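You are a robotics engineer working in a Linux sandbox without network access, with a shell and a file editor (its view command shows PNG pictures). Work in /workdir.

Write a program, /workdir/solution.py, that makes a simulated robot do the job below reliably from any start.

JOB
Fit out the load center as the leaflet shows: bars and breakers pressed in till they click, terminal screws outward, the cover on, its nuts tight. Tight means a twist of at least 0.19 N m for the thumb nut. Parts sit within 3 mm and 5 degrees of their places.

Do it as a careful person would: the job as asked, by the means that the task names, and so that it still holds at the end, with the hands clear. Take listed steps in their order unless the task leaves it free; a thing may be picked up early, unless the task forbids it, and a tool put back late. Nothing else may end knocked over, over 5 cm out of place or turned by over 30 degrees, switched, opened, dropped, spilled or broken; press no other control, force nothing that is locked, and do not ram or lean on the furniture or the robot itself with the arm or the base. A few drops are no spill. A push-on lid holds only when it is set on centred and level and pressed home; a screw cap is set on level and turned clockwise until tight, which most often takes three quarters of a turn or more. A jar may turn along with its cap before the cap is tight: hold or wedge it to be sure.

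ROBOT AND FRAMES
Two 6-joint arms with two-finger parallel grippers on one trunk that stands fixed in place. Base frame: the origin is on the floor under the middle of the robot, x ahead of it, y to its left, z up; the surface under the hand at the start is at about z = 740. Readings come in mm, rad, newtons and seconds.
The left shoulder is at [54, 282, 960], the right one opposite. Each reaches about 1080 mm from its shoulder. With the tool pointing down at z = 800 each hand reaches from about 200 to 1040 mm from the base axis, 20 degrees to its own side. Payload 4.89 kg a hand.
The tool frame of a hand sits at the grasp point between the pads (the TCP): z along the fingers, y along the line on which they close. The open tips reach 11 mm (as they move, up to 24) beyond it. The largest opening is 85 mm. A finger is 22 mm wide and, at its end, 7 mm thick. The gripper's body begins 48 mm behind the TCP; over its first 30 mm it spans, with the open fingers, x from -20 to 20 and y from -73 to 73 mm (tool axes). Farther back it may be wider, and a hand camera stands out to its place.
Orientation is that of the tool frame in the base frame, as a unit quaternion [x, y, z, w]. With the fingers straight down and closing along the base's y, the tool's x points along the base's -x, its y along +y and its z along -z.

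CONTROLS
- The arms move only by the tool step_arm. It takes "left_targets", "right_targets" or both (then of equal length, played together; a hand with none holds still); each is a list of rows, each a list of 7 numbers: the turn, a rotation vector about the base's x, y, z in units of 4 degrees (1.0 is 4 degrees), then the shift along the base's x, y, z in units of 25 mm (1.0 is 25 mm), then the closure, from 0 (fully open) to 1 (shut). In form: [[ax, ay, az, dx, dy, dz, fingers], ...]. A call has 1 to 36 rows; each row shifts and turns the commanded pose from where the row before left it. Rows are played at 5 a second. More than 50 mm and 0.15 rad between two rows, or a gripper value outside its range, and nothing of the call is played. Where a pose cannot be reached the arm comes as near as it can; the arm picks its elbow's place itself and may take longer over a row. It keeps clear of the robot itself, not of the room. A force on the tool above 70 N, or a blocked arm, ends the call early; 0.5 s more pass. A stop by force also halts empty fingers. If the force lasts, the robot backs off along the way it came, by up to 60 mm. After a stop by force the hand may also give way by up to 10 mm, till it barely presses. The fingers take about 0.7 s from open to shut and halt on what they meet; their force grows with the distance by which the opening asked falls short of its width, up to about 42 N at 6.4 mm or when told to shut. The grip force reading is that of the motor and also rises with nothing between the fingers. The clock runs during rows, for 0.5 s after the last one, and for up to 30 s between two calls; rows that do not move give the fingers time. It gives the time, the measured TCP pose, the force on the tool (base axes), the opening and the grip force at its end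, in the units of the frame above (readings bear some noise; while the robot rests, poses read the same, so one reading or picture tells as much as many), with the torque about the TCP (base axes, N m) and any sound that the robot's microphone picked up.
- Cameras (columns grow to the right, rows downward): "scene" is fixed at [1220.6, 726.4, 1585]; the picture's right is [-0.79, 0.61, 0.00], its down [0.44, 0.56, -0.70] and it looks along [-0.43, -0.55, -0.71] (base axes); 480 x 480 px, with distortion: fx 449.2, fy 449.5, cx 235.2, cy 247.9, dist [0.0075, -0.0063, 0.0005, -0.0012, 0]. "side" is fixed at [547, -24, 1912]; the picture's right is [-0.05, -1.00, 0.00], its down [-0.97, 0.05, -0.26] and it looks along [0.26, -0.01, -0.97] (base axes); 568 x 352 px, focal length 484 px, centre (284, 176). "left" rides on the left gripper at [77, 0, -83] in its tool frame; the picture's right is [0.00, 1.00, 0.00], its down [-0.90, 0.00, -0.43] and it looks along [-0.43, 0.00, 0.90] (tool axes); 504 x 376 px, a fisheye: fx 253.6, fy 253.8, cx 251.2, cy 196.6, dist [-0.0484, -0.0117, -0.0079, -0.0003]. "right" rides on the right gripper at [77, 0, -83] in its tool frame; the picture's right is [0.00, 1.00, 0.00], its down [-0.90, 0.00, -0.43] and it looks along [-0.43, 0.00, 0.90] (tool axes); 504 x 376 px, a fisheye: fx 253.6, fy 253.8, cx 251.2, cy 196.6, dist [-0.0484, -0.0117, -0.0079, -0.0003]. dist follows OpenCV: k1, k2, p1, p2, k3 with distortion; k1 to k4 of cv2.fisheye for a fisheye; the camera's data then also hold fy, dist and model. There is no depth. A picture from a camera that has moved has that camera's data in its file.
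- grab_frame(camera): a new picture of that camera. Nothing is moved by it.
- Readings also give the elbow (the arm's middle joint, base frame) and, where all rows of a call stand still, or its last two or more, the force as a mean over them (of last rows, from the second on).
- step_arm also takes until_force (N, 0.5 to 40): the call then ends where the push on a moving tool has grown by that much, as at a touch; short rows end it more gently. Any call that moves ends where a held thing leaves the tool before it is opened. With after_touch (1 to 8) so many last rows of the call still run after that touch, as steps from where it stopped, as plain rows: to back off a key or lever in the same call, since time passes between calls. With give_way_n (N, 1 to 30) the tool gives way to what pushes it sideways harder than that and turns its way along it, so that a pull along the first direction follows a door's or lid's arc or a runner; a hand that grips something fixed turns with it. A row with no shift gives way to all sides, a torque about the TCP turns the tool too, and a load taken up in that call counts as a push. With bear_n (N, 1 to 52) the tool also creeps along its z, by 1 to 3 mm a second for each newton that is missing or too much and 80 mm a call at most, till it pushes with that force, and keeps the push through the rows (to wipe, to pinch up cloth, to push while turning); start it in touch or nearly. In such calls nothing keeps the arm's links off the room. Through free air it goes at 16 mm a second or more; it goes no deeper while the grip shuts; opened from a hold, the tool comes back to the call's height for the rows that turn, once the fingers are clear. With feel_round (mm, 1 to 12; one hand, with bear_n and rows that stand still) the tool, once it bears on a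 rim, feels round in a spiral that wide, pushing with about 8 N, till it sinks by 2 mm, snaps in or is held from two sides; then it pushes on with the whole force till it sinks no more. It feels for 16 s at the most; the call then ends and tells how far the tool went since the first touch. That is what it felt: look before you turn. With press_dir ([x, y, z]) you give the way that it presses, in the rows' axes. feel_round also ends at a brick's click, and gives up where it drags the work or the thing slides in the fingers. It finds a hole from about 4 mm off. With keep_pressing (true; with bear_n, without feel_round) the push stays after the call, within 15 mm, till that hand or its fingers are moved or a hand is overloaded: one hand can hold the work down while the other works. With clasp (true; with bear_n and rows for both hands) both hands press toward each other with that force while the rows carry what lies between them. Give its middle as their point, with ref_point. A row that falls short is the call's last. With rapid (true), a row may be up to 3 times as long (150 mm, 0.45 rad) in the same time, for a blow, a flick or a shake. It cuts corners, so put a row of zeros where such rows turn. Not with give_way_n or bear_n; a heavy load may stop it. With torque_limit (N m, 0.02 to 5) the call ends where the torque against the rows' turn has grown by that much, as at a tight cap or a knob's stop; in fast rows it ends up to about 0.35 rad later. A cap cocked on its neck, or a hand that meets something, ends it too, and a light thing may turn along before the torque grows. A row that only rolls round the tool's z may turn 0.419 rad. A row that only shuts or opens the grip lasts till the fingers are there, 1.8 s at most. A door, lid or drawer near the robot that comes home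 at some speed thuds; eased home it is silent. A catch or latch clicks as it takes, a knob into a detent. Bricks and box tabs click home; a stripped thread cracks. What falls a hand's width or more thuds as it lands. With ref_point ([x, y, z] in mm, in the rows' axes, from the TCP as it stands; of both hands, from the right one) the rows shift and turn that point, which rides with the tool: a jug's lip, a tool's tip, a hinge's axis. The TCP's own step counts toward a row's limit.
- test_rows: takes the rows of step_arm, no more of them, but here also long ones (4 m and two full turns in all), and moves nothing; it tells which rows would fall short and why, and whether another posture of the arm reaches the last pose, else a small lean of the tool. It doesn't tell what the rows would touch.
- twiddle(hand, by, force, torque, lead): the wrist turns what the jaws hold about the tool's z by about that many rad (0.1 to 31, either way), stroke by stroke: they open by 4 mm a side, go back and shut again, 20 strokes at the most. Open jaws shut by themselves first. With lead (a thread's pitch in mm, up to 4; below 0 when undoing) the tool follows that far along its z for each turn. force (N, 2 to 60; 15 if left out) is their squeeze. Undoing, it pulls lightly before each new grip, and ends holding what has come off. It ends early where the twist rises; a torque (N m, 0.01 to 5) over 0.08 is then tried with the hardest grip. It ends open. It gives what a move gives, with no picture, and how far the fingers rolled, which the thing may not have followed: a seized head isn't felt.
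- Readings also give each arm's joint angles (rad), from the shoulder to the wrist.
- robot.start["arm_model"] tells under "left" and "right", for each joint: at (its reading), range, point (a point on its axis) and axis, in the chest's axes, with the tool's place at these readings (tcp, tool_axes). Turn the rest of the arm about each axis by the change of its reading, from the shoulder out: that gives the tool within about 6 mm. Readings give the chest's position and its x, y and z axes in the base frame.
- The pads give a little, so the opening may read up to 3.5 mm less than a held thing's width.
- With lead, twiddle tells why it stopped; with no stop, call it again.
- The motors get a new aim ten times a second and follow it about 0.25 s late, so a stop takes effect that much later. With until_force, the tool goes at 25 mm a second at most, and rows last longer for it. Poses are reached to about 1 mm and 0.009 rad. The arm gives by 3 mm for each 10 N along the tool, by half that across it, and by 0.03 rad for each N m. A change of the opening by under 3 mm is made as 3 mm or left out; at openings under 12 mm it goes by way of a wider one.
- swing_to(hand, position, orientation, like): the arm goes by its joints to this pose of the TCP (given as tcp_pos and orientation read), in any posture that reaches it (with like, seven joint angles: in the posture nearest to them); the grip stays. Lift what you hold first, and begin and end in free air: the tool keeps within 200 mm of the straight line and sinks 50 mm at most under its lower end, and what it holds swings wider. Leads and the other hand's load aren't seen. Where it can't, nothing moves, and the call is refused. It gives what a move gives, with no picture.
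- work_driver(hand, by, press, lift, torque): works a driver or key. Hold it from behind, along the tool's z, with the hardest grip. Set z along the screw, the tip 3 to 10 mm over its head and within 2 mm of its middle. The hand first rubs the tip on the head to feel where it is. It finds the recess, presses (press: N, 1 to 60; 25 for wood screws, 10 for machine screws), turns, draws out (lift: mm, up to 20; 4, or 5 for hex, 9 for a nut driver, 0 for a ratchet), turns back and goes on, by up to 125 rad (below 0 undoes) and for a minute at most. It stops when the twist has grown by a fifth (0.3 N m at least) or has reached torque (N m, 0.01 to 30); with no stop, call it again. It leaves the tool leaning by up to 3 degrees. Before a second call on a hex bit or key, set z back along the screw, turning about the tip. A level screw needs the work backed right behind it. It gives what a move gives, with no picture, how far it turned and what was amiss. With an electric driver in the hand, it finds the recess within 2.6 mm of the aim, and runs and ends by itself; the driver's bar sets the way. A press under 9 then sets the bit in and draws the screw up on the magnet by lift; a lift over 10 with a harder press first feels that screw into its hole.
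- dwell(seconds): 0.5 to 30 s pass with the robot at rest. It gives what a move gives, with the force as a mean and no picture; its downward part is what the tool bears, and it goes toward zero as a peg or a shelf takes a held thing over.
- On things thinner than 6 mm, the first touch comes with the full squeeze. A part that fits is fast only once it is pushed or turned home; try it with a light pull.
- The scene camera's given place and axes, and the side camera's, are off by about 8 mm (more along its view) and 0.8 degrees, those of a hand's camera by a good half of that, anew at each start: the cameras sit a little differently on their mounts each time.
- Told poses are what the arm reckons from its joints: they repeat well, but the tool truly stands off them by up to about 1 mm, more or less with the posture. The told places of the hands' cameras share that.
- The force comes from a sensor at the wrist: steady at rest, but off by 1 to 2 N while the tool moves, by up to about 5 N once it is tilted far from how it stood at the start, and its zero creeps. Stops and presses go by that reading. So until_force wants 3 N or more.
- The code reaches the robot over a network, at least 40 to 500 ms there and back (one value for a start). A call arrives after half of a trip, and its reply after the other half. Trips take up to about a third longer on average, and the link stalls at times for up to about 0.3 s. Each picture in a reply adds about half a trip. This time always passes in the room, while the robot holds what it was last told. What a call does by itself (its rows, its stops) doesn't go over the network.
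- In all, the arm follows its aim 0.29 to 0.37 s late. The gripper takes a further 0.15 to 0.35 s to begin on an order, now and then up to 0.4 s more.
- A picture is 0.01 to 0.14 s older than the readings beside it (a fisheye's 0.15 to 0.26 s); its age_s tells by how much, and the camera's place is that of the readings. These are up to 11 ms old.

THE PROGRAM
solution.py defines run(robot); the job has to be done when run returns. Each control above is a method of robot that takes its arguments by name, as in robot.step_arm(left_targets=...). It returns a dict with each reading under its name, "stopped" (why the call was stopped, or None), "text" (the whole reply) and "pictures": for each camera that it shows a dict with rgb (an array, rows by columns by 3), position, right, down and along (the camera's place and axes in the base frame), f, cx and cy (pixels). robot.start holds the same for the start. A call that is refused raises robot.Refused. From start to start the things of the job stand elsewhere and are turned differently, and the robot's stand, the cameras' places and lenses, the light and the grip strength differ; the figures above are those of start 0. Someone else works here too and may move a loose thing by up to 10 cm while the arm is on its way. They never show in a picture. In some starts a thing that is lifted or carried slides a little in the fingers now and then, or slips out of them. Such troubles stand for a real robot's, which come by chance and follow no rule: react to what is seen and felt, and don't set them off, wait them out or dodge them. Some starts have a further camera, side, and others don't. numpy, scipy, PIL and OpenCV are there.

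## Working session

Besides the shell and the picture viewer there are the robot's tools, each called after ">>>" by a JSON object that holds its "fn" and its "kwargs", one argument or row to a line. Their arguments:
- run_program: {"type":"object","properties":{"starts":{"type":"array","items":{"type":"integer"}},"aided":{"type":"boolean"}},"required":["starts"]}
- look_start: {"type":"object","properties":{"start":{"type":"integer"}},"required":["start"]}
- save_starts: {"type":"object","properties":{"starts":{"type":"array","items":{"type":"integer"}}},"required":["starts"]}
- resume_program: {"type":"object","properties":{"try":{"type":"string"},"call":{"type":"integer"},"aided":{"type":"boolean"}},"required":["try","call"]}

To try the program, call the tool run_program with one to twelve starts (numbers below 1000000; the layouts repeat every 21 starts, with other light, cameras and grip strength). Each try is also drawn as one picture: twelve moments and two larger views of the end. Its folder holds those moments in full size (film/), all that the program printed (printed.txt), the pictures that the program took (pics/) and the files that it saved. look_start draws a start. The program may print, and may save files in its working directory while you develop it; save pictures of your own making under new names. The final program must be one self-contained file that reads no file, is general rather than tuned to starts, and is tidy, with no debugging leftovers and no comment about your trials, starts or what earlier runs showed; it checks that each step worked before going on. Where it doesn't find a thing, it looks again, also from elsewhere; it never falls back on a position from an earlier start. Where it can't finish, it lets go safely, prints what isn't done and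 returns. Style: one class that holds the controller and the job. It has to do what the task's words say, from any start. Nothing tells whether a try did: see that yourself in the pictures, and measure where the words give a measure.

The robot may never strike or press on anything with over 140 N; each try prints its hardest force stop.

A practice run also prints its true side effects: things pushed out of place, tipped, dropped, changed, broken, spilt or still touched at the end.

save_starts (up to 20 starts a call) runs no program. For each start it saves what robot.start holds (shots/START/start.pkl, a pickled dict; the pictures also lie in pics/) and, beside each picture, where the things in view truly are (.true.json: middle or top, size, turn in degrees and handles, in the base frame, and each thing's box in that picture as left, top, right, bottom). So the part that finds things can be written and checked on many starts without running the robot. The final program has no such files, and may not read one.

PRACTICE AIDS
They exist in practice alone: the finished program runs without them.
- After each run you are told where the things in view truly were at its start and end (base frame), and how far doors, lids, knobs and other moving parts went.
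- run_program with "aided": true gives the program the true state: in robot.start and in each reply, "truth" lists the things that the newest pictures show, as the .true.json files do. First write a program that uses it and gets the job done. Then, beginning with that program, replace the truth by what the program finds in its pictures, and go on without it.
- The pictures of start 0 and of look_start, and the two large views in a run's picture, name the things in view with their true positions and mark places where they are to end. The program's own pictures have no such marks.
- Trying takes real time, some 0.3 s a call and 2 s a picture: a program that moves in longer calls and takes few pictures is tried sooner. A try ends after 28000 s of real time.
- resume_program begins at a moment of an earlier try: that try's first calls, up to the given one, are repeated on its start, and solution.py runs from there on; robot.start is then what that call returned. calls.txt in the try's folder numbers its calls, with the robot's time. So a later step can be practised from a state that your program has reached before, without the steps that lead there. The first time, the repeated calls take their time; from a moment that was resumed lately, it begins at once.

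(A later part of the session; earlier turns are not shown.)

>>> {"fn": "run_program", "kwargs": {
  "starts": [1],
  "aided": true
}}

```text
start 1: the program ran to its end; ended at 50 s after 28 calls; force stops 0; side effects: none; picture: runs/010_start1/film.png
truly, at the start (base frame, mm): panel cover middle [754.0, 386.0, 759.0], turned -90.0 degrees; double breaker middle [980.0, -193.0, 773.0], turned -63.0 degrees; branch breaker middle [836.0, -302.0, 773.0], turned -90.0 degrees; branch breaker middle [731.0, -347.0, 773.0], turned -102.0 degrees; branch breaker middle [836.0, -419.0, 773.0], turned -121.0 degrees; branch breaker middle [740.0, -199.0, 773.0], turned -90.0 degrees; branch breaker middle [655.0, -430.0, 773.0], turned -85.0 degrees; branch breaker middle [853.0, -234.0, 773.0], turned -83.0 degrees; double breaker middle [956.0, -413.0, 773.0], turned -68.0 degrees; branch breaker middle [646.0, -271.0, 773.0], turned -114.0 degrees; branch breaker middle [835.0, -352.0, 773.0], turned -96.0 degrees; main breaker middle [970.0, -316.0, 773.0], turned -106.0 degrees; neutral bar middle [900.0, 246.0, 750.0], turned -7.0 degrees; ground bar middle [1076.0, 314.0, 750.0], turned 31.0 degrees; thumb nut middle [1065.0, 215.0, 747.0], turned -113.0 degrees; thumb nut middle [957.0, 334.0, 747.0], turned -122.0 degrees
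truly, at the end (base frame, mm): panel cover middle [754.0, 386.0, 759.0], turned -90.0 degrees; double breaker middle [980.0, -193.0, 773.0], turned -63.0 degrees; branch breaker middle [836.0, -302.0, 773.0], turned -90.0 degrees; branch breaker middle [731.0, -347.0, 773.0], turned -102.0 degrees; branch breaker middle [836.0, -419.0, 773.0], turned -121.0 degrees; branch breaker middle [740.0, -199.0, 773.0], turned -90.0 degrees; branch breaker middle [655.0, -430.0, 773.0], turned -85.0 degrees; branch breaker middle [853.0, -234.0, 773.0], turned -83.0 degrees; double breaker middle [956.0, -413.0, 773.0], turned -68.0 degrees; branch breaker middle [646.0, -271.0, 773.0], turned -114.0 degrees; branch breaker middle [835.0, -352.0, 773.0], turned -96.0 degrees; main breaker middle [970.0, -316.0, 773.0], turned -106.0 degrees; neutral bar middle [900.0, 246.0, 750.0], turned -7.0 degrees; ground bar middle [1076.0, 314.0, 750.0], turned 31.0 degrees; thumb nut middle [1065.0, 215.0, 747.0], turned -113.0 degrees; thumb nut middle [957.0, 334.0, 747.0], turned -122.0 degrees
far [-0.16, -0.0, 0.08] [1.1, 1.0, 0.8]
  still [-0.08, 0.08, -0.0] [-0.2, 0.7, -0.4]
  dn4 [-0.08, 0.08, -0.0] [-0.5, 0.4, 0.2]
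  dn4 [-0.16, -0.0, -0.0] [-0.3, 0.5, 0.2]
  dn4 [-0.16, -0.0, -0.0] [-0.4, 0.5, 0.1]
  dn20 [-0.08, 0.08, -0.0] [0.1, 0.2, 0.0]
  yaw [-0.08, -0.08, 0.01] [0.1, 0.2, 0.2]
  yaw [-0.08, 0.08, 0.03] [0.1, 0.1, 0.2]
far [0.16, 0.32, 0.16] [-0.5, -0.4, 0.0]
  still [0.08, 0.24, 0.16] [-0.4, 0.4, -0.1]
  dn4 [0.08, 0.24, 0.16] [0.3, -0.1, 0.0]
  dn4 [0.08, 0.24, 0.16] [0.1, -0.1, -0.2]
  dn4 [0.08, 0.24, 0.16] [0.2, -0.3, -0.4]
  dn20 [0.08, 0.24, 0.16] [0.0, -0.2, 0.2]
  yaw [0.16, 0.16, 0.18] [-0.1, -0.2, 0.3]
  yaw [0.0, 0.16, 0.19] [-0.1, -0.2, 0.3]
far [0.08, -0.24, 0.16] [-1.2, -0.5, -0.4]
  still [-0.08, -0.24, 0.32] [-0.7, -0.1, 0.1]
  dn4 [-0.08, -0.24, 0.32] [-0.6, -0.2, 0.1]
  dn4 [-0.08, -0.24, 0.32] [-0.2, 0.4, -0.1]
  dn4 [-0.08, -0.24, 0.32] [-0.1, 0.6, -0.2]
  dn20 [-0.08, -0.24, 0.32] [-0.2, 0.5, 0.0]
  yaw [-0.08, -0.24, 0.18] [-0.2, 0.4, 0.2]
  yaw [-0.08, -0.24, 0.19] [-0.2, 0.4, 0.1]
left 18 pics 0 cpu 0 real 25
```

```bash
cd /workdir && ls && cat mk.sh && wc -l src/* && cat src/a_helpers.py
```

```text
__pycache__
base.py
core.py
ex1.py
fitbox.py
fitparts.py
mk.sh
models.py
pics
runs
shots
solution.py
src
start0
tmp
tools.py
vis.py
vw.py
#!/bin/bash
# mk.sh [extra.py]  -> development build ; mk.sh final -> clean build
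cd /workdir
cat src/a_helpers.py src/b_job.py > core.py
if [ "$1" = final ]; then cp core.py solution.py; else cat core.py $1 src/c_dev.py > solution.py; fi
python3 -m py_compile solution.py
  383 src/a_helpers.py
  500 src/b_job.py
   60 src/c_dev.py
  943 total
"""Fit out a load center with two arms and the cameras on their hands.

Lengths are in mm and angles in degrees. Poses are 4 x 4 matrices. Each thing is described by a few
coloured blocks, which serve to find it in a picture, to measure its pose and to keep clear of it.
"""
from types import SimpleNamespace

import cv2
import numpy as np
from scipy.spatial.transform import Rotation


# ---------------------------------------------------------------------------------------- poses

def frame(xyz=(0, 0, 0), rotation=np.eye(3)):
    pose = np.eye(4)
    pose[:3, :3], pose[:3, 3] = rotation, xyz
    return pose


def nudge(x=0., y=0., z=0., rx=0., ry=0., rz=0.):
    """The pose made of a shift and a rotation vector."""
    return frame((x, y, z), Rotation.from_rotvec([rx, ry, rz], degrees=True).as_matrix())


def unnudge(pose):
    return np.r_[pose[:3, 3], Rotation.from_matrix(pose[:3, :3]).as_rotvec(degrees=True)]


def inv(pose):
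    return np.linalg.inv(pose)


def move(pose, points):
    return np.asarray(points, float) @ pose[:3, :3].T + pose[:3, 3]


def raised(pose, by):
    return frame((0, 0, by)) @ pose


def at_height(pose, z):
    return raised(pose, z - pose[2, 3])


def bearing(vector):
    return np.degrees(np.arctan2(vector[1], vector[0]))


def along(angle):
    return np.array([np.cos(np.radians(angle)), np.sin(np.radians(angle))])


def wrap(angle):
    return (angle + 180) % 360 - 180


def tool_pose(xyz, yaw=0., lean=(0., 0.)):
    """Fingers down and turned by yaw, then leaned so that they point toward +x and +y."""
    return nudge(*xyz, lean[1], -lean[0]) @ nudge(rz=yaw) @ nudge(ry=180)


def tool_angles(pose):
    """The yaw and lean from which tool_pose makes this orientation."""
    z = pose[:3, 2]
    lean = along(bearing(z)) * np.degrees(np.arccos(np.clip(-z[2], -1, 1)))
    return bearing((nudge(rx=-lean[1], ry=lean[0]) @ pose)[:2, 0] * -1), lean


# --------------------------------------------------------------------------------------- shapes

TAN = np.array([190., 160., 118.])
BLACK, CHARCOAL, SLATE = (45, 42, 38), (56, 52, 48), (76, 70, 65)
GREY, STEEL, WHITE = (190, 186, 180), (200, 196, 190), (240, 238, 232)
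BLUE, YELLOW, RED, GREEN = (95, 145, 225), (228, 205, 55), (235, 50, 42), (55, 170, 72)
COPPER, BRASS, BORE = (205, 110, 58), (195, 142, 42), (70, 45, 12)


def block(x, y, z, colour, edges=True, disc=False):
    """A cuboid, or an upright cylinder, by its spans; a single number spans both ways."""
    spans = np.array([sorted(s) if np.ndim(s) else (-s, s) for s in (x, y, z)], float)
    return [*spans[:, 0], *spans[:, 1], *colour, edges, disc]


def peg(x, y, radius, z, colour, edges=True):
    return block((x - radius, x + radius), (y - radius, y + radius), z, colour, edges, disc=True)


def kind(name, blocks, keys, grain, turn_step, symmetry=1, **more):
    """keys: the blocks by which it is searched for, on a grid of grain mm and turn_step degrees."""
    blocks = np.array(blocks, float)
    return SimpleNamespace(name=name, blocks=blocks, keys=keys, grain=grain, turn_step=turn_step,
                           symmetry=symmetry, half=np.abs(blocks[:, [3, 4]]).max(0), top=blocks[:, 5].max(), **more)


def breaker(name, colour, poles):
    """The terminal screws lie toward +x."""
    half = 12.5 + (poles - 1) * PITCH / 2
    blocks = [block(22, half, (45, 57), colour), block(38, half, (0, 45), CHARCOAL),
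              block((1.6, 8.6), half - 7.5, (57, 65.5), BLACK)]
    blocks += [peg(30, (k - (poles - 1) / 2) * PITCH, 4.5, (45, 46), STEEL, edges=False) for k in range(poles)]
    return kind(name, blocks, [0], 2., 10, family='breaker')


def bar(name, colour, foot):
    blocks = [block(50, 6, (6, 19), colour), block(50, 6, (0, 6), foot)]
    blocks += [peg(x, 0, 3.5, (19, 21), STEEL, edges=False) for x in np.linspace(-43, 43, 8)]
    return kind(name, blocks, [0], 2., 6, symmetry=2, family='bar')


def cover():
    """The label lies toward -y."""
    sheet = (0, 2.6)
    blocks = [block(34.7, (-155, -95.5), (2.6, 2.7), YELLOW), block(5.6, 50, (27, 35.5), CHARCOAL, edges=False),
              block(17.5, 80, sheet, GREY), block(64.8, (-170, -80), sheet, GREY),
              block(64.8, (80, 95), sheet, GREY), block(64.8, (149, 170), sheet, GREY)]
    for s in (1, -1):
        blocks += [block((s * 64.8, s * 115), 170, sheet, GREY), block((s * 24, s * 64.8), (95, 149), sheet, GREY)]
    return kind('cover', blocks, [0, 1, 6, 8], 4., 3, family='cover')


def box():
    """The holders of the bars lie toward -y, the socket of the main breaker toward +y."""
    blocks = [block(85.4, 82.7, (3, 13.4), SLATE), block(54.8, (-117.1, -94.9), (3, 34.4), WHITE),
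              block(54.8, (-153.4, -131.2), (3, 34.4), GREEN), block(43.6, (90.7, 153.6), (3, 17.4), CHARCOAL),
              block(113, 168, (0, 3), GREY, edges=False), block(2.8, 80, (13.4, 27), BLACK, edges=False)]
    for s in (1, -1):
        blocks += [block((s * 113, s * 115), 170, (0, RIM), GREY), block(115, (s * 168, s * 170), (0, RIM), GREY),
                   block((s * 3, s * 24.4), 78.5, (13.4, 13.7), COPPER),
                   block((s * 80.2, s * 85.4), 83.1, (13.4, 19.4), STEEL)]
        blocks += [block((s * 81.7, s * 115), (t * 136.7, t * 170), (RIM - 8, RIM), GREY) for t in (1, -1)]
    return kind('box', blocks, [0, 1, 2, 3], 4., 3, family='box')


def tip(opening):
    """How far the fingertips reach beyond the tool's centre point."""
    return np.sqrt(57.5 ** 2 - (opening / 2 - 5.7) ** 2) - 33


def gripper(opening):
    """The hand as its camera sees it; only the pads have exact edges."""
    y, z = opening / 2 + .35, tip(opening) - .2
    blocks = [block(20, 40, (-90, -48), BLACK, edges=False), block(37, 37, (-200, -82), BLACK, edges=False)]
    for s in (1, -1):
        blocks += [block(10.6, (s * y, s * (y + 6.5)), (z - 37.5, z), CHARCOAL),
                   block(9, (s * (y + 6.5), s * (y + 14)), (z - 38, z - 5), CHARCOAL, edges=False),
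                   block(15, (s * (y + 1), s * (y + 32)), (z - 62, z - 36), CHARCOAL, edges=False),
                   block(20, (s * (y + 1), s * 73), (-90, z - 55), CHARCOAL, edges=False)]
    return np.array(blocks, float)


PITCH = 26.2
RIM = 61.1
BOX, COVER = box(), cover()
NUT = kind('thumb nut', [peg(0, 0, 13, (0, 14), BRASS), peg(0, 0, 3.2, (14, 14.1), BORE)],
           [0, 1], 1., 360, family='nut')
NEUTRAL, GROUND = bar('neutral bar', STEEL, WHITE), bar('ground bar', COPPER, GREEN)
MAIN, DOUBLE = breaker('main breaker', GREEN, 2), breaker('red breaker', RED, 2)
B15, B20, TANDEM = (breaker(name + ' breaker', colour, 1)
                    for name, colour in (('blue', BLUE), ('yellow', YELLOW), ('white', WHITE)))
MOUNT = frame((77, 0, -82.5), Rotation.from_euler('zyx', [90, -25.5, 0], degrees=True).as_matrix())


def cast(blocks, origin, rays):
    """Where rays first hit the blocks: the distance, the block, and whether on a level face."""
    rays = np.where(np.abs(rays) < 1e-9, 1e-9, rays)[:, None, :]
    a, b = (blocks[:, :3] - origin) / rays, (blocks[:, 3:6] - origin) / rays
    enter, leave = np.minimum(a, b), np.maximum(a, b)
    for k in np.flatnonzero(blocks[:, 10]):
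        offset, flat = origin[:2] - (blocks[k, :2] + blocks[k, 3:5]) / 2, rays[:, 0, :2]
        square = (flat ** 2).sum(1)
        middle = -flat @ offset / square
        chord = middle ** 2 + ((blocks[k, 3] - blocks[k, 0]) ** 2 / 4 - offset @ offset) / square
        chord = np.sign(chord) * np.sqrt(np.abs(chord))
        enter[:, k, :2], leave[:, k, :2] = (middle - chord)[:, None], (middle + chord)[:, None]
    distance = enter.max(-1)
    distance = np.where((distance <= leave.min(-1)) & (distance > 0), distance, np.inf)
    ray, hit = np.arange(len(distance)), distance.argmin(1)
    return distance[ray, hit], hit, enter[ray, hit].argmax(-1) == 2


def render(blocks, origin, rays):
    distance, hit, level = cast(blocks, origin, rays)
    return np.where(np.isfinite(distance)[:, None], blocks[hit, 6:9] * np.where(level, 1, .62)[:, None], TAN)


def outline(blocks, gap):
    """Points along the edges of the blocks, with the edges' directions."""
    points, directions = [], []
    for row in blocks[blocks[:, 9] > 0]:
        low, size = row[:3], row[3:6] - row[:3]
        if row[10]:
            ring = along(np.arange(0, 360, 15)).T
            for z in (0, 1):
                points.append(low + size * np.c_[(ring + 1) / 2, np.full(len(ring), z)])
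                directions.append(np.c_[-ring[:, 1], ring[:, 0], np.zeros(len(ring))])
            continue
        for axis in np.flatnonzero(size >= 5):
            count = max(1, int((size[axis] - 3) / gap))
            share = (1.5 + (np.arange(count) + .5) / count * (size[axis] - 3)) / size[axis]
            for corner in ((0, 0), (0, 1), (1, 0), (1, 1)):
                points.append(low + size * np.insert(np.tile(np.array(corner, float), (count, 1)), axis, share, 1))
                directions.append(np.tile(np.eye(3)[axis], (count, 1)))
    return np.vstack(points), np.vstack(directions)


# ------------------------------------------------------------------------------------- pictures

def bend(view, angle):
    return np.polyval([*view.k[::-1], 1], angle ** 2)


def to_pixels(view, points):
    """Fisheye projection of points given in the camera's axes."""
    radius = np.maximum(np.hypot(points[..., 0], points[..., 1]), 1e-9)
    angle = np.minimum(np.arctan2(radius, points[..., 2]), 1.3)
    return view.c + view.f * points[..., :2] * (angle * bend(view, angle) / radius)[..., None]


def to_rays(view, pixels):
    flat = (pixels - view.c) / view.f
    angle = radius = np.maximum(np.linalg.norm(flat, axis=-1), 1e-9)
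    for _ in range(8):
        angle = np.minimum(radius / bend(view, angle), 1.3)
    return np.concatenate([flat * (np.sin(angle) / radius)[..., None], np.cos(angle)[..., None]], -1)


def sample(image, pixels):
    pixels = np.ascontiguousarray(pixels, np.float32)
    if pixels.ndim == 2:
        return sample(image, pixels[None])[0] if len(pixels) else np.zeros((0, *image.shape[2:]))
    return cv2.remap(image, pixels, None, cv2.INTER_LINEAR)


def balance(rgb):
    """Even out brightness and colour cast by the look of the table."""
    rgb = rgb.astype(np.float32)
    r, g, b = np.moveaxis(rgb, -1, 0)
    table = (r > 100) & (r < 250) & (g > .72 * r) & (g < .95 * r) & (b > .55 * g) & (b < .86 * g)
    return rgb * (TAN / np.median(rgb[table], 0)).astype(np.float32) if table.mean() > .02 else rgb


def free_pixels(view, camera=None, opening=0.):
    """The pixels that the lens covers and, if the camera's pose in the tool is given, no finger hides."""
    height, width = view.rgb.shape[:2]
    grid = np.stack(np.meshgrid(np.arange(1., width + 2, 3), np.arange(1., height + 2, 3)), -1)
    hidden = np.linalg.norm(grid - view.c, axis=-1) > 240
    if camera is not None:
        rays = to_rays(view, grid.reshape(-1, 2)) @ camera[:3, :3].T
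        hidden |= np.isfinite(cast(gripper(opening), camera[:3, 3], rays)[0]).reshape(hidden.shape)
    hidden = cv2.dilate(hidden.astype(np.uint8), np.ones((3, 3), np.uint8))
    free = np.kron(1 - hidden, np.ones((3, 3)))[:height, :width].astype(np.float32)
    free[:4] = free[-4:] = free[:, :4] = free[:, -4:] = 0
    return free


def tone(rgb):
    """Colours on a scale on which hue counts for much and shading for little."""
    rgb = np.log(np.asarray(rgb, np.float32) + 40)
    return rgb - .72 * rgb.mean(-1, keepdims=True)


def likeness(rgb, colour):
    """How much pixels look like a colour, from 0 to 1."""
    spread = .12 + .5 * np.linalg.norm(tone(colour) - tone(TAN), axis=-1)
    return np.exp(-(np.linalg.norm(tone(rgb) - tone(colour), axis=-1) / np.minimum(spread, .42)) ** 2)


def find_edges(view, blocks, pose, reach, gap):
    """Match the visible edges of blocks, at a pose in the camera's axes, to edges within reach pixels."""
    points, directions = outline(blocks, gap)
    origin = inv(pose)[:3, 3]
    distance = np.linalg.norm(points - origin, axis=1)
    pixels = to_pixels(view, move(pose, points))
    seen = sample(view.free, pixels) > .99
    seen[seen] = cast(blocks, origin, ((points - origin) / distance[:, None])[seen])[0] > distance[seen] - .3
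    points, directions, distance, pixels = points[seen], directions[seen], distance[seen], pixels[seen]
    tangent = to_pixels(view, move(pose, points + directions)) - pixels
    length = np.linalg.norm(tangent, axis=1) + 1e-9
    tangent /= length[:, None]
    normal = tangent[:, ::-1] * [1, -1]
    side = [render(blocks, origin, to_rays(view, pixels + s * normal) @ pose[:3, :3]) for s in (-2.2, -.15, .15, 2.2)]
    contrast = np.linalg.norm(side[2] - side[1], axis=1)
    clutter = np.linalg.norm(side[0] - side[1], axis=1) + np.linalg.norm(side[2] - side[3], axis=1)
    clean = (contrast > 40) & (clutter < .3 * contrast) & (length * distance > .35 * view.f[0])
    points, pixels, tangent, normal = points[clean], pixels[clean], tangent[clean], normal[clean]
    if not len(points):
        return SimpleNamespace(points=points, pixels=pixels, normal=normal, weight=np.zeros(0))
    shifts = np.arange(-reach - 1.5, reach + 1.6, .5)
    line = pixels[:, None] + shifts[:, None] * normal[:, None]
    profile = sum(sample(view.rgb, line + s * tangent[:, None]) for s in (-1, 0, 1)) / 3
    change, expected = tone(profile[:, 4:]) - tone(profile[:, :-4]), (tone(side[2]) - tone(side[1]))[clean, None]
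    agreement = (change * expected).sum(-1) / (np.linalg.norm(change, axis=-1) * np.linalg.norm(expected, axis=-1) + 1e-9)
    slope = np.linalg.norm(profile[:, 4:] - profile[:, :-4], axis=-1) / 2 * np.clip(.5 + agreement, 0, 1)
    before, here, after, shifts = slope[:, :-2], slope[:, 1:-1], slope[:, 2:], shifts[3:-3]
    peak = (here >= before) & (here > after)
    best = np.arange(len(points)), np.where(peak, here * np.exp(-.5 * (shifts / reach) ** 2), -1e9).argmax(1)
    curve = np.minimum(before[best] - 2 * here[best] + after[best], -1e-6)
    shift = shifts[best[1]] + .25 * np.clip((before[best] - after[best]) / curve, -1, 1)
    return SimpleNamespace(points=points, pixels=pixels + shift[:, None] * normal, normal=normal,
                           weight=np.clip((here[best] - 6) / 20, 0, 1) * peak[best])


def fit_edges(sights, poses_of, start, spread, reaches, gap=3.):
    """Fit parameters to the edges in several (view, blocks); poses_of gives the blocks' poses in each camera.

    spread is how far from zero each parameter is expected to lie. Also returns the share of matched edges.
    """
    values, prior = np.array(start, float), np.diag(1 / np.array(spread, float) ** 2)
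    for reach in reaches:
        found = [find_edges(view, blocks, pose, reach, gap) for (view, blocks), pose in zip(sights, poses_of(values))]
        strength = np.concatenate([edges.weight for edges in found])

        def misses(trial):
            return np.concatenate([((to_pixels(view, move(pose, e.points)) - e.pixels) * e.normal).sum(1)
                                   for (view, _), pose, e in zip(sights, poses_of(trial), found)])
        for _ in range(3):
            miss = misses(values)
            slopes = np.stack([(misses(values + 1e-3 * unit) - miss) / 1e-3 for unit in np.eye(len(values))], 1)
            weight = strength / (1 + (2 * miss / reach) ** 2) ** 2
            values -= np.linalg.solve(slopes.T @ (slopes * weight[:, None]) + prior,
                                      slopes.T @ (miss * weight) + prior @ values)
    return values, ((strength > .2) & (np.abs(misses(values)) < 1.5)).sum() / (len(strength) + 3)


def resemblance(view, shape, pose):
    """How well the view shows a thing at a pose, from 0 to 1, and which share of its top is in sight."""
    pose = inv(view.pose) @ pose
    origin = inv(pose)[:3, 3]
    grid = np.stack(np.meshgrid(np.linspace(-.42, .42, 9), np.linspace(-.3, .3, 5), [.5]), -1).reshape(-1, 3)
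    scores, in_sight = {}, []
    for k, row in enumerate(shape.blocks):
        points = (row[:3] + row[3:6]) / 2 + (row[3:6] - row[:3]) * grid * ([.7, 1, 1] if row[10] else 1)
        pixels = to_pixels(view, move(pose, points))
        free = sample(view.free, pixels) > .99
        seen = free & (cast(shape.blocks, origin, points - origin)[1] == k)
        in_sight.append(free.mean())
        if seen.sum() > 2:
            scores.setdefault(tuple(row[6:9]), []).extend(likeness(sample(view.rgb, pixels[seen]), row[6:9]))
    return np.mean([np.mean(s) for s in scores.values()] or [0.]), np.mean(in_sight)


def search(view, shape, ground, middle, radius):
    """Poses at which the key colours of a thing stand out in the view, best first."""
    ticks = np.arange(-radius - shape.half.max(), radius + shape.half.max(), shape.grain)
    grid = np.stack(np.meshgrid(middle[0] + ticks, middle[1] + ticks, indexing='ij'), -1)
    margin = max(3 * shape.grain, 4)
    size = int((np.hypot(*np.abs(shape.blocks[shape.keys][:, :5]).max(0)[[3, 4]]) + margin) / shape.grain) + 1
    window = np.stack(np.meshgrid(*[np.arange(-size, size + 1) * shape.grain] * 2, indexing='ij'), -1)
    turns = np.arange(0, 180 if len(shape.keys) == 1 else 360, shape.turn_step)
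    scores = np.zeros((len(turns), len(ticks), len(ticks)), np.float32)
    for row in shape.blocks[shape.keys]:
        pixels = to_pixels(view, move(inv(view.pose), np.insert(grid, 2, ground + row[5], -1)))
        paint = likeness(sample(view.rgb, pixels), row[6:9]) * sample(view.free, pixels)
        for score, turn in zip(scores, turns):
            offset = window @ nudge(rz=turn)[:2, :2] - (row[:2] + row[3:5]) / 2
            half = (row[3:5] - row[:2]) / 2
            beyond = np.linalg.norm(offset, axis=-1) - half[0] if row[10] else (np.abs(offset) - half).max(-1)
            inside, around = beyond <= 0, (beyond > 0) & (beyond <= margin)
            kernel = (inside / inside.sum() - around / around.sum()) / len(shape.keys)
            score += cv2.filter2D(paint.astype(np.float32), -1, kernel, borderType=cv2.BORDER_CONSTANT)
    best = scores.max(0)
    peaks = (best == cv2.dilate(best, np.ones((size, size), np.uint8))) & (best > .15)
    peaks &= np.linalg.norm(grid - middle[:2], axis=-1) < radius
    return [(best[i, j], nudge(*grid[i, j], ground, rz=turns[scores[:, i, j].argmax()]))
            for i, j in sorted(zip(*np.nonzero(peaks)), key=lambda peak: -best[peak])]


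def refine(view, shape, pose, leeway=6.):
    """The pose of an upright thing, fitted to edges within leeway mm, and the share of them that were found."""
    def placed(v):
        return pose @ nudge(v[0], v[1], rz=v[2])
    reach = max(5, leeway * view.f[0] / np.linalg.norm(move(pose, (0, 0, shape.top)) - view.pose[:3, 3]))
    values, matched = fit_edges([(view, shape.blocks)], lambda v: [inv(view.pose) @ placed(v)], np.zeros(3),
                                (8, 8, .01 if shape is NUT else 8), np.geomspace(reach, 2, 4), min(3, shape.half.min() / 3))
    return placed(values), matched


def without_glare(view, shape):
    """The view with the white glare that the flat top of a nut can throw put back to its colour."""
    if shape is not NUT:
        return view
    return SimpleNamespace(**{**vars(view), 'rgb': np.where(view.glare[..., None], np.float32(BRASS), view.rgb)})
```

```bash
cd /workdir && sed -n 1,420p src/b_job.py
```

```text
def identify(view, shape, guess):
    """The thing near a guessed pose, whichever way round it stands, with the quality of the match."""
    parts = []
    starts = {'breaker': [nudge(rz=turn) for turn in (0, 90, 180, 270)], 'bar': [nudge(x) for x in (0, 7, -7)]}
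    for start in starts.get(shape.family, [nudge()]):
        pose, matched = refine(view, shape, guess @ start)
        alike, in_sight = resemblance(view, shape, pose)
        parts.append(SimpleNamespace(shape=shape, pose=pose, alike=alike,
                                     quality=matched * min(1, alike / .5) * min(1, in_sight / .7)))
    return max(parts, key=lambda part: part.quality + part.alike / 2)


def within(part, point, margin=0.):
    return (np.abs(move(inv(part.pose), point)[:2]) < part.shape.half + margin).all()


# ---------------------------------------------------------------------------------------- grips

def hull(opening):
    """Points on the outside of the hand, its camera and its wrist."""
    blocks = np.vstack([gripper(opening), block((64, 98), 15, (-112, -76), BLACK),
                        block((37, 64), 6, (-130, -100), BLACK), block((-56, -37), 18, (-122, -76), BLACK)])
    blocks[:, 9] = 1
    return outline(blocks, 6.)[0]


def room(points, parts):
    """The least distance from the points to the parts, each taken as solid down to the table."""
    least = np.inf
    for part in parts:
        local = move(inv(part.pose), points)[:, None]
        solids = BOX_SOLIDS if part.shape is BOX else part.shape.blocks
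        beyond = np.maximum(solids[:, :3] - [0, 0, 100] - local, local - solids[:, 3:6])
        least = min(least, np.linalg.norm(np.maximum(beyond, 0), axis=-1).min())
    return least


def grip(turn, width, gap, height, pitch=0, ahead=0., roll=0, foot=0., final=True):
    """A way to take a thing: the pads close along its y, turned by turn, with their tips at a height.

    The hand leans by pitch about the closing line. With roll, the pads tip the thing over by that
    much as they close, on an edge that lies foot from its middle. A final grip is one with which the thing can be fitted.
    """
    tool = nudge(rz=turn) @ nudge(ahead, 0, height, ry=180 - pitch) @ nudge(z=-tip(width))
    rise = (height + 3) * np.cos(np.radians(roll)) + foot * abs(np.sin(np.radians(roll)))
    rolled = nudge(rz=turn) @ nudge(z=rise, rx=roll) @ nudge(z=-height - 3, rz=-turn)
    return SimpleNamespace(tool=tool, rolled=rolled, width=width, opening=width + 2 * gap,
                           final=final and not pitch and not roll,
                           cost=np.hypot(pitch, roll * (1 + foot / 8)) + abs(ahead - pitch / 5) / 2 - gap)


def grips(shape):
    leans = range(-40, 41, 5)
    if shape.family == 'breaker':
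        return ([grip(turn, 44, 6, 45.8, roll=roll, foot=38) for turn in (90, -90) for roll in (0, 6, -6)] +
                [grip(turn, 2 * shape.half[1], gap, 34, pitch, pitch / 5 + ahead, final=False)
                 for turn in (0, 180) for pitch in leans for gap in (3.5, 7) for ahead in (0, 8, -8, 16, -16)])
    if shape.family == 'bar':
        return [grip(turn, 12, 8, 8.6, pitch, roll=roll, foot=6) for turn in (0, 180) for pitch in leans[2:-2] for roll in leans[1:-1]]
    if shape.family == 'nut':
        return [grip(turn, 26, gap, 2 + 11 * abs(np.sin(np.radians(pitch))), pitch, pitch / 8)
                for turn in range(0, 360, 10) for pitch in leans for gap in (4, 8)]
    return [grip(turn, 11.5, 10, 13.5) for turn in (90, -90)]


# -------------------------------------------------------------------------------------- the job

def seat(shape, x, y, z, yaw=0, bias=(0, 0)):
    """A place in the box; bias is the side on which there is more room for the thing going in."""
    return SimpleNamespace(shape=shape, pose=nudge(x, y, z, rz=yaw), bias=np.array(bias, float))


def breaker_row(side, shapes):
    seats, edge = [], 3 * PITCH
    for shape in shapes:
        width = 2 * shape.half[1] + 1.2
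        seats.append(seat(shape, side * 41, edge - width / 2, 14, 90 - side * 90, (side * .9, -.4 if seats else 0)))
        edge -= width
    return seats


STUDS = (-97, 152), (97, -152), (97, 152), (-97, -152)
LEAFLET = [seat(NEUTRAL, 0, -106, 31), seat(GROUND, 0, -142.3, 31), seat(MAIN, 0, 122.1, 14),
           *breaker_row(1, [DOUBLE, B20, B15, TANDEM, B20]), *breaker_row(-1, [B20, B15, DOUBLE, TANDEM, B15]),
           seat(COVER, 0, 0, RIM),
           *[seat(NUT, x, y, RIM + 2.6) for x, y in STUDS]]
BOX_SOLIDS = np.array([block(115, 170, (0, 64), GREY), block(65, 150, (0, 80), GREY), block(6, 50, (0, 99), GREY),
                       block(12, 194, (0, 6), GREY), *[peg(x, y, 13, (0, 79), GREY) for x, y in STUDS]], float)
SIDES = {'left': 1, 'right': -1}
OPEN, SHUT = 85., 0.
PLATE = 13.4
TABLE = 740.
CLEAR = 92.          # things travel this high over the table, above the studs and the toggles
GOOD = .72           # the quality from which a match in a picture is believed
NUT_TORQUE = .28


class Fitter:
    """Moves the arms, keeps track of the loose parts, and fits them in the order of the leaflet."""

    def __init__(self, robot):
        self.robot = robot
        self.reading = robot.start
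        self.aim = {hand: self.tool(hand) for hand in SIDES}
        self.jaws = dict.fromkeys(SIDES, OPEN)
        self.camera, self.box = {}, {}
        self.loose = []
        self.held = None
        self.todo = list(LEAFLET)
        self.clicks = 0

    # ------------------------------------------------------------------------------------ arms

    def tool(self, hand):
        return frame(self.reading[hand + '_tcp_pos'], Rotation.from_quat(self.reading[hand + '_orientation']).as_matrix())

    def force(self, hand):
        return np.array(self.reading[hand + '_contact_force'], float)

    def take_reading(self, reply):
        self.reading = reply
        heard = [line for line in reply['text'].splitlines() if line.startswith('heard')]
        self.clicks += any('snap' in line or 'click' in line for line in heard)

    def posture(self, hand, pose):
        """The arm's stretch from shoulder to wrist at a pose of the tool, and the bearing of the arm."""
        side, fingers = SIDES[hand], pose[:3, 2]
        wrist = pose[:3, 3] - 242 * fingers - self.robot.start['chest position'] - [60, 420 * side, 0]
        heading = bearing(wrist) + side * np.degrees(np.arcsin(134 / max(np.hypot(*wrist[:2]), 134)))
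        across = np.r_[along(heading + 90), 0]
        ahead = np.cross(fingers, across)
        return np.linalg.norm(wrist + side * 134 * across - 100 * ahead / np.linalg.norm(ahead)), heading

    def wrist_roll(self, hand, pose):
        return wrap(tool_angles(pose)[0] - self.posture(hand, pose)[1])

    def reaches(self, hand, *poses):
        return all(self.posture(hand, pose)[0] < 814 and abs(self.wrist_roll(hand, pose)) < 166 for pose in poses)

    def go(self, hand, *goals, pace=45., touch=None):
        """Move through the goals at pace mm a row, or till a touch of that force. True if it got there."""
        def coordinates(pose):
            return np.r_[pose[:3, 3], self.posture(hand, pose)[1] + self.wrist_roll(hand, pose), tool_angles(pose)[1]]
        rows, last = [], self.aim[hand]
        for goal in goals:
            start, way = coordinates(last), coordinates(goal) - coordinates(last)
            count = int(max(np.linalg.norm(way[:3]) / pace, np.linalg.norm(way[3:]) / 7)) + 1
            for point in start + np.outer(np.arange(1, count + 1) / count, way):
                pose = tool_pose(point[:3], point[3], point[4:])
                rows.append([*unnudge(pose @ inv(last))[3:] / 4, *(pose - last)[:3, 3] / 25, 1 - self.jaws[hand] / OPEN])
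                last = pose
        guard = {'until_force': touch} if touch else {}
        for first in range(0, len(rows), 36):
            self.take_reading(self.robot.step_arm(**{hand + '_targets': np.array(rows[first:first + 36]).tolist()}, **guard))
            if self.reading['stopped'] or 'out of reach' in self.reading['text']:
                touched = "on the row's line" in (self.reading['stopped'] or '')
                self.aim[hand] = at_height(last, self.tool(hand)[2, 3]) if touched else self.tool(hand)
                return False
        self.aim[hand] = last
        return True

    def settle(self, hand, goal, near=.8, square=.5):
        """In free air, correct the tool's pose till it is within near mm and square degrees of the goal."""
        for _ in range(4):
            miss = unnudge(inv(goal) @ self.tool(hand))
            if np.linalg.norm(miss[:3]) < near and np.abs(miss[3:]).max() < square:
                break
            self.aim[hand] = self.tool(hand)
            self.go(hand, raised(goal, 3), goal)

    def set_jaws(self, hand, opening):
        self.jaws[hand] = opening
        self.go(hand, self.aim[hand])

    def travel_height(self, hand):
        below = 30 if self.held is None or self.held.hand != hand else self.held.grip.tool[2, 3]
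        return TABLE + CLEAR + max(30, below)

    def travel(self, hand, goal):
        """Up, across over everything on the table, and to the goal; the other hand makes room first."""
        for other in SIDES:
            if other != hand and np.linalg.norm((self.aim[other] - self.rest(other))[:3, 3]) > 30:
                self.cross(other, self.rest(other))
        return self.cross(hand, goal)

    def cross(self, hand, goal):
        way = [at_height(pose, max(pose[2, 3], self.travel_height(hand))) for pose in (self.aim[hand], goal)]
        return self.go(hand, *way, goal, pace=45 if self.held is None else 32)

    @staticmethod
    def rest(hand):
        return tool_pose((500, 520 * SIDES[hand], TABLE + 230))

    # ---------------------------------------------------------------------------------- seeing

    def look(self, hand):
        picture = self.robot.grab_frame(camera=hand)['pictures'][hand]
        u, _, vt = np.linalg.svd(np.array([picture['right'], picture['down'], picture['along']], float).T)
        view = SimpleNamespace(rgb=balance(picture['rgb']), f=np.array([picture['f'], picture['fy']]),
                               c=np.array([picture['cx'], picture['cy']]), k=np.array(picture['dist']), hand=hand,
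                               tool=frame(self.reading[hand + '_tcp_pos'], u @ vt @ MOUNT[:3, :3].T))
        view.glare = cv2.dilate(np.uint8(picture['rgb'][..., 1] > 240), np.ones((2, 2), np.uint8)) > 0
        view.pose = view.tool @ self.camera.get(hand, MOUNT)
        view.free = free_pixels(view, self.camera.get(hand), self.reading[hand + '_opening'])
        return view

    def look_from(self, hand, pose):
        self.travel(hand, pose)
        self.go(hand, pose)
        return self.look(hand)

    def calibrate(self, hand):
        """Find how the camera sits on the hand, from the fingers and the box, and where the box stands."""
        for spot in ((470, 0), (400, 0), (470, 80 * SIDES[hand])):
            self.camera.pop(hand, None)
            fingers = []
            for opening in (43., OPEN):
                self.jaws[hand] = opening
                fingers.append((self.look_from(hand, tool_pose((*spot, TABLE + 140))), gripper(self.reading[hand + '_opening'])))
            offset, matched = fit_edges(fingers, lambda v: [inv(MOUNT @ nudge(*v))] * 2, np.zeros(6),
                                        (6, 6, 6, .3, .3, .3), (30, 20, 12, 6, 3, 2), 1.5)
            self.camera[hand] = MOUNT @ nudge(*offset)
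            if matched < GOOD:
                continue
            view = self.look_from(hand, tool_pose((spot[0] + 290, spot[1], TABLE + 250)))
            guesses = [refine(view, BOX, guess, 10) for _, guess in search(view, BOX, TABLE, view.tool[:3, 3], 300)[:3]]
            pose, matched = max(guesses, key=lambda guess: guess[1], default=(None, 0))
            if matched < .6:
                continue
            views = [view] + [self.look_from(hand, tool_pose(pose[:3, 3] + [-10, 0, 160], yaw)) for yaw in (120, 60, -120, -60, 0)]
            pose = at_height(pose, self.feel_height(hand, move(pose, (-52, 0, PLATE))) - PLATE)

            def poses_of(v):
                camera = MOUNT @ nudge(*v[:6])
                return [inv(camera)] * 2 + [inv(each.tool @ camera) @ pose @ nudge(*v[6:9], rz=v[9]) for each in views]
            values, matched = fit_edges(fingers + [(each, BOX.blocks) for each in views], poses_of, np.r_[offset, 0, 0, 0, 0],
                                        (6, 6, 6, .5, .5, .5, 10, 10, .02, 3), (6, 4, 3, 2, 2))
            if matched > .6:
                self.camera[hand] = MOUNT @ nudge(*values[:6])
                self.box[hand] = SimpleNamespace(shape=BOX, pose=pose @ nudge(*values[6:9], rz=values[9]))
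                return True
        return False

    def feel_height(self, hand, point):
        """The height of the surface near a point, by a light touch with the fingertips."""
        self.jaws[hand] = 20.
        tool = tool_pose(point + [0, 0, tip(20)])
        self.travel(hand, raised(tool, 25))
        self.go(hand, raised(tool, -20), pace=2, touch=3)
        self.go(hand, raised(self.aim[hand], -1.5))
        height = self.tool(hand)[2, 3] - tip(self.reading[hand + '_opening'])
        self.go(hand, raised(tool, 25))
        return height

    def ground(self, hand):
        return self.box[hand].pose[2, 3]

    def spot(self, view, middle, radius):
        """The loose parts that the view shows round a point, best first."""
        found = []
        for shape in {id(place.shape): place.shape for place in self.todo}.values():
            plain, ground = without_glare(view, shape), self.ground(view.hand)
            guesses = [guess for _, guess in search(plain, shape, ground, middle, radius)
                       if not within(self.box[view.hand], guess[:3, 3], 6)][:6]
            guesses += [at_height(part.pose, ground) for part in self.loose
                        if part.shape is shape and np.linalg.norm((part.pose[:3, 3] - middle)[:2]) < 30]
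            found += [identify(plain, shape, guess) for guess in guesses]
        found = [part for part in found if part.quality > GOOD and not within(self.box[view.hand], part.pose[:3, 3], 6)]
        return self.distinct(found)

    @staticmethod
    def distinct(parts):
        kept = []
        for part in sorted(parts, key=lambda part: -part.quality - (part.shape is COVER)):
            if not any(within(other, part.pose[:3, 3], 4) for other in kept):
                kept.append(part)
        return kept

    def update(self, view, middle, radius):
        """Take what the view shows in place of what was thought to stand there."""
        found = self.spot(view, middle, radius)
        self.loose = found + [old for old in self.loose
                              if not any(within(new, old.pose[:3, 3], 4) or within(old, new.pose[:3, 3], 4) and old.shape is not COVER
                                         for new in found)]
        return found

    def survey(self, shift=0):
        """Look over the whole table afresh; shift picks other places to look from."""
        found = []
        for hand, side in SIDES.items():
            for x, y, lean in ((610, 110, 0), (650, 400, 0), (800, 270, 0), (840, 490, 0), (1010, 400, 20), (990, 170, 25)):
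                self.jaws[hand] = OPEN
                view = self.look_from(hand, tool_pose((x - abs(shift), side * (y + shift), TABLE + 230), 0, (lean, 0)))
                found += self.spot(view, view.pose[:3, 3] + [60, 0, 0], 240)
        self.loose = self.distinct(found)

    def measure_hold(self):
        """See how the held thing lies in the fingers."""
        held = self.held
        view, pivot = self.look(held.hand), nudge(z=tip(held.grip.width) - 6)

        def placed(v):
            return pivot @ nudge(*v) @ inv(pivot) @ held.pose
        values, matched = fit_edges([(view, held.shape.blocks)], lambda v: [inv(self.camera[held.hand]) @ placed(v)],
                                    np.zeros(6), (3, .3, 3, .3, 4, .3), (12, 6, 3, 2), 2.)
        held.seen = values, matched
        return matched

    # -------------------------------------------------------------------------------- planning

    def seat_tool(self, hand, place, way):
        """The pose of the thing in its place that the hand reaches best with this grip, or None."""
        turns = range(0, 360, 15 if place.shape is NUT else 360 // place.shape.symmetry)
        poses = [self.box[hand].pose @ place.pose @ nudge(rz=turn) for turn in turns]
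        pose = min(poses, key=lambda pose: abs(self.wrist_roll(hand, pose @ way.tool)))
        tool = pose @ way.tool
        return pose if self.reaches(hand, tool, at_height(tool, TABLE + CLEAR + max(30, way.tool[2, 3]))) else None

    def plan(self, part, place):
        """The best hand and grip for a part: one that can fit it, else one that can bring it nearer."""
        others = [other for other in self.loose if other is not part and np.linalg.norm((other.pose - part.pose)[:3, 3]) < 400]
        options = []
        for hand in SIDES:
            for way in grips(part.shape):
                tool = part.pose @ way.rolled @ way.tool
                if self.reaches(hand, tool, at_height(tool, TABLE + CLEAR + max(30, way.tool[2, 3]))):
                    direct = way.final and self.seat_tool(hand, place, way) is not None
                    cost = way.cost + 100 * (not direct) + abs(self.wrist_roll(hand, tool)) / 20 + self.posture(hand, tool)[0] / 100
                    options.append(SimpleNamespace(part=part, hand=hand, grip=way, tool=tool, direct=direct, cost=cost))
        best = None
        for option in sorted(options, key=lambda option: option.cost):
            if best is not None and option.cost > best.cost:
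                break
            points = move(option.tool, hull(option.grip.opening))
            lift = max(0, self.ground(option.hand) + 1.5 - points[:, 2].min())
            clearance = room(points, others + [self.box[option.hand]])
            option.tool, option.cost = raised(option.tool, lift), option.cost + 5 * max(0, 8 - clearance) + 3 * lift
            if lift < 2.5 and clearance > 1.5 and (best is None or option.cost < best.cost):
                best = option
        return best

    def choose(self, place):
        plans = [self.plan(part, place) for part in self.loose if part.shape is place.shape]
        return min((plan for plan in plans if plan), key=lambda plan: plan.cost - 100 * min(plan.part.quality, .85), default=None)

    # -------------------------------------------------------------------------------- handling

    def holds(self):
        return abs(self.reading[self.held.hand + '_opening'] - self.held.grip.width) < 4

    def pick(self, plan, place):
        """Look closely at the part, take it and lift it. True if it is in the hand."""
        for _ in range(3):
            hand, part = plan.hand, plan.part
            self.jaws[hand] = plan.grip.opening
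            view = self.look_from(hand, at_height(plan.tool, self.travel_height(hand)))
            self.loose = [other for other in self.loose if other is not part]
            found = [new for new in self.update(view, part.pose[:3, 3], 130) if new.shape is part.shape]
            found = [new for new in found if np.linalg.norm((new.pose - part.pose)[:3, 3]) < 20]
            plan = self.plan(found[0], place) if found else None
            if plan is None:
                self.look_round(hand, part.pose[:3, 3])
                return False
            if plan.hand == hand and np.linalg.norm((plan.tool - self.aim[hand])[:2, 3]) < 20:
                break
        hand = plan.hand
        self.jaws[hand] = plan.grip.opening
        above = at_height(plan.tool, self.travel_height(hand))
        self.travel(hand, above)
        self.settle(hand, above)
        arrived = self.go(hand, plan.tool, pace=5, touch=6)
        if arrived or self.tool(hand)[2, 3] < plan.tool[2, 3] + 2:
            self.set_jaws(hand, SHUT)
            self.held = SimpleNamespace(hand=hand, shape=plan.part.shape, grip=plan.grip, pose=inv(plan.grip.tool))
            if self.holds():
                self.loose = [other for other in self.loose if other is not plan.part]
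                self.go(hand, raised(self.aim[hand], 12), pace=6)
                return True
            self.held = None
            self.set_jaws(hand, plan.grip.opening)
        self.go(hand, above, pace=15)
        return False

    def look_round(self, hand, point):
        """Look for things round a point from higher up."""
        self.jaws[hand] = OPEN
        for back, lean in ((0, 0), (60, 10), (110, 20), (160, 30), (250, 30)):
            pose = tool_pose((point[0] - back, point[1], TABLE + 220), 0, (lean, 0))
            if self.reaches(hand, pose):
                self.update(self.look_from(hand, pose), point, 220)
                return

    def let_go(self):
        hand, opening = self.held.hand, self.held.grip.opening
        self.held = None
        self.aim[hand] = raised(self.tool(hand), max(0, self.force(hand)[2]) * .05)
        self.go(hand, self.aim[hand])
        self.set_jaws(hand, opening)
        self.go(hand, at_height(self.aim[hand], max(self.travel_height(hand), self.aim[hand][2, 3] + 30)), pace=15)

    def set_down(self):
        """Stand the held thing upright on a free spot in front of the box, where both hands reach it."""
        held, hand = self.held, self.held.hand
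        others = self.loose + [self.box[hand]]
        spots = [move(self.box[hand].pose, (x, y, 0)) for x in (-230, -270, -310) for y in range(-120, 121, 30)]
        spot = max(spots, key=lambda spot: min(room(spot[None], others), 110 + held.shape.half.min()) - np.abs(spot - spots[4]).sum() / 20)
        pose = nudge(*spot, rz=bearing((self.aim[hand] @ held.pose)[:2, 0]))
        self.travel(hand, at_height(pose @ inv(held.pose), self.travel_height(hand)))
        if not self.holds():
            return False
        self.measure_hold()
        tool = pose @ inv(held.pose)
        if self.go(hand, raised(tool, 12), pace=5, touch=6):
            self.go(hand, raised(tool, -6), pace=1.5, touch=3)
        self.let_go()
        self.loose.append(SimpleNamespace(shape=held.shape, pose=pose, quality=1.))
        return True
```

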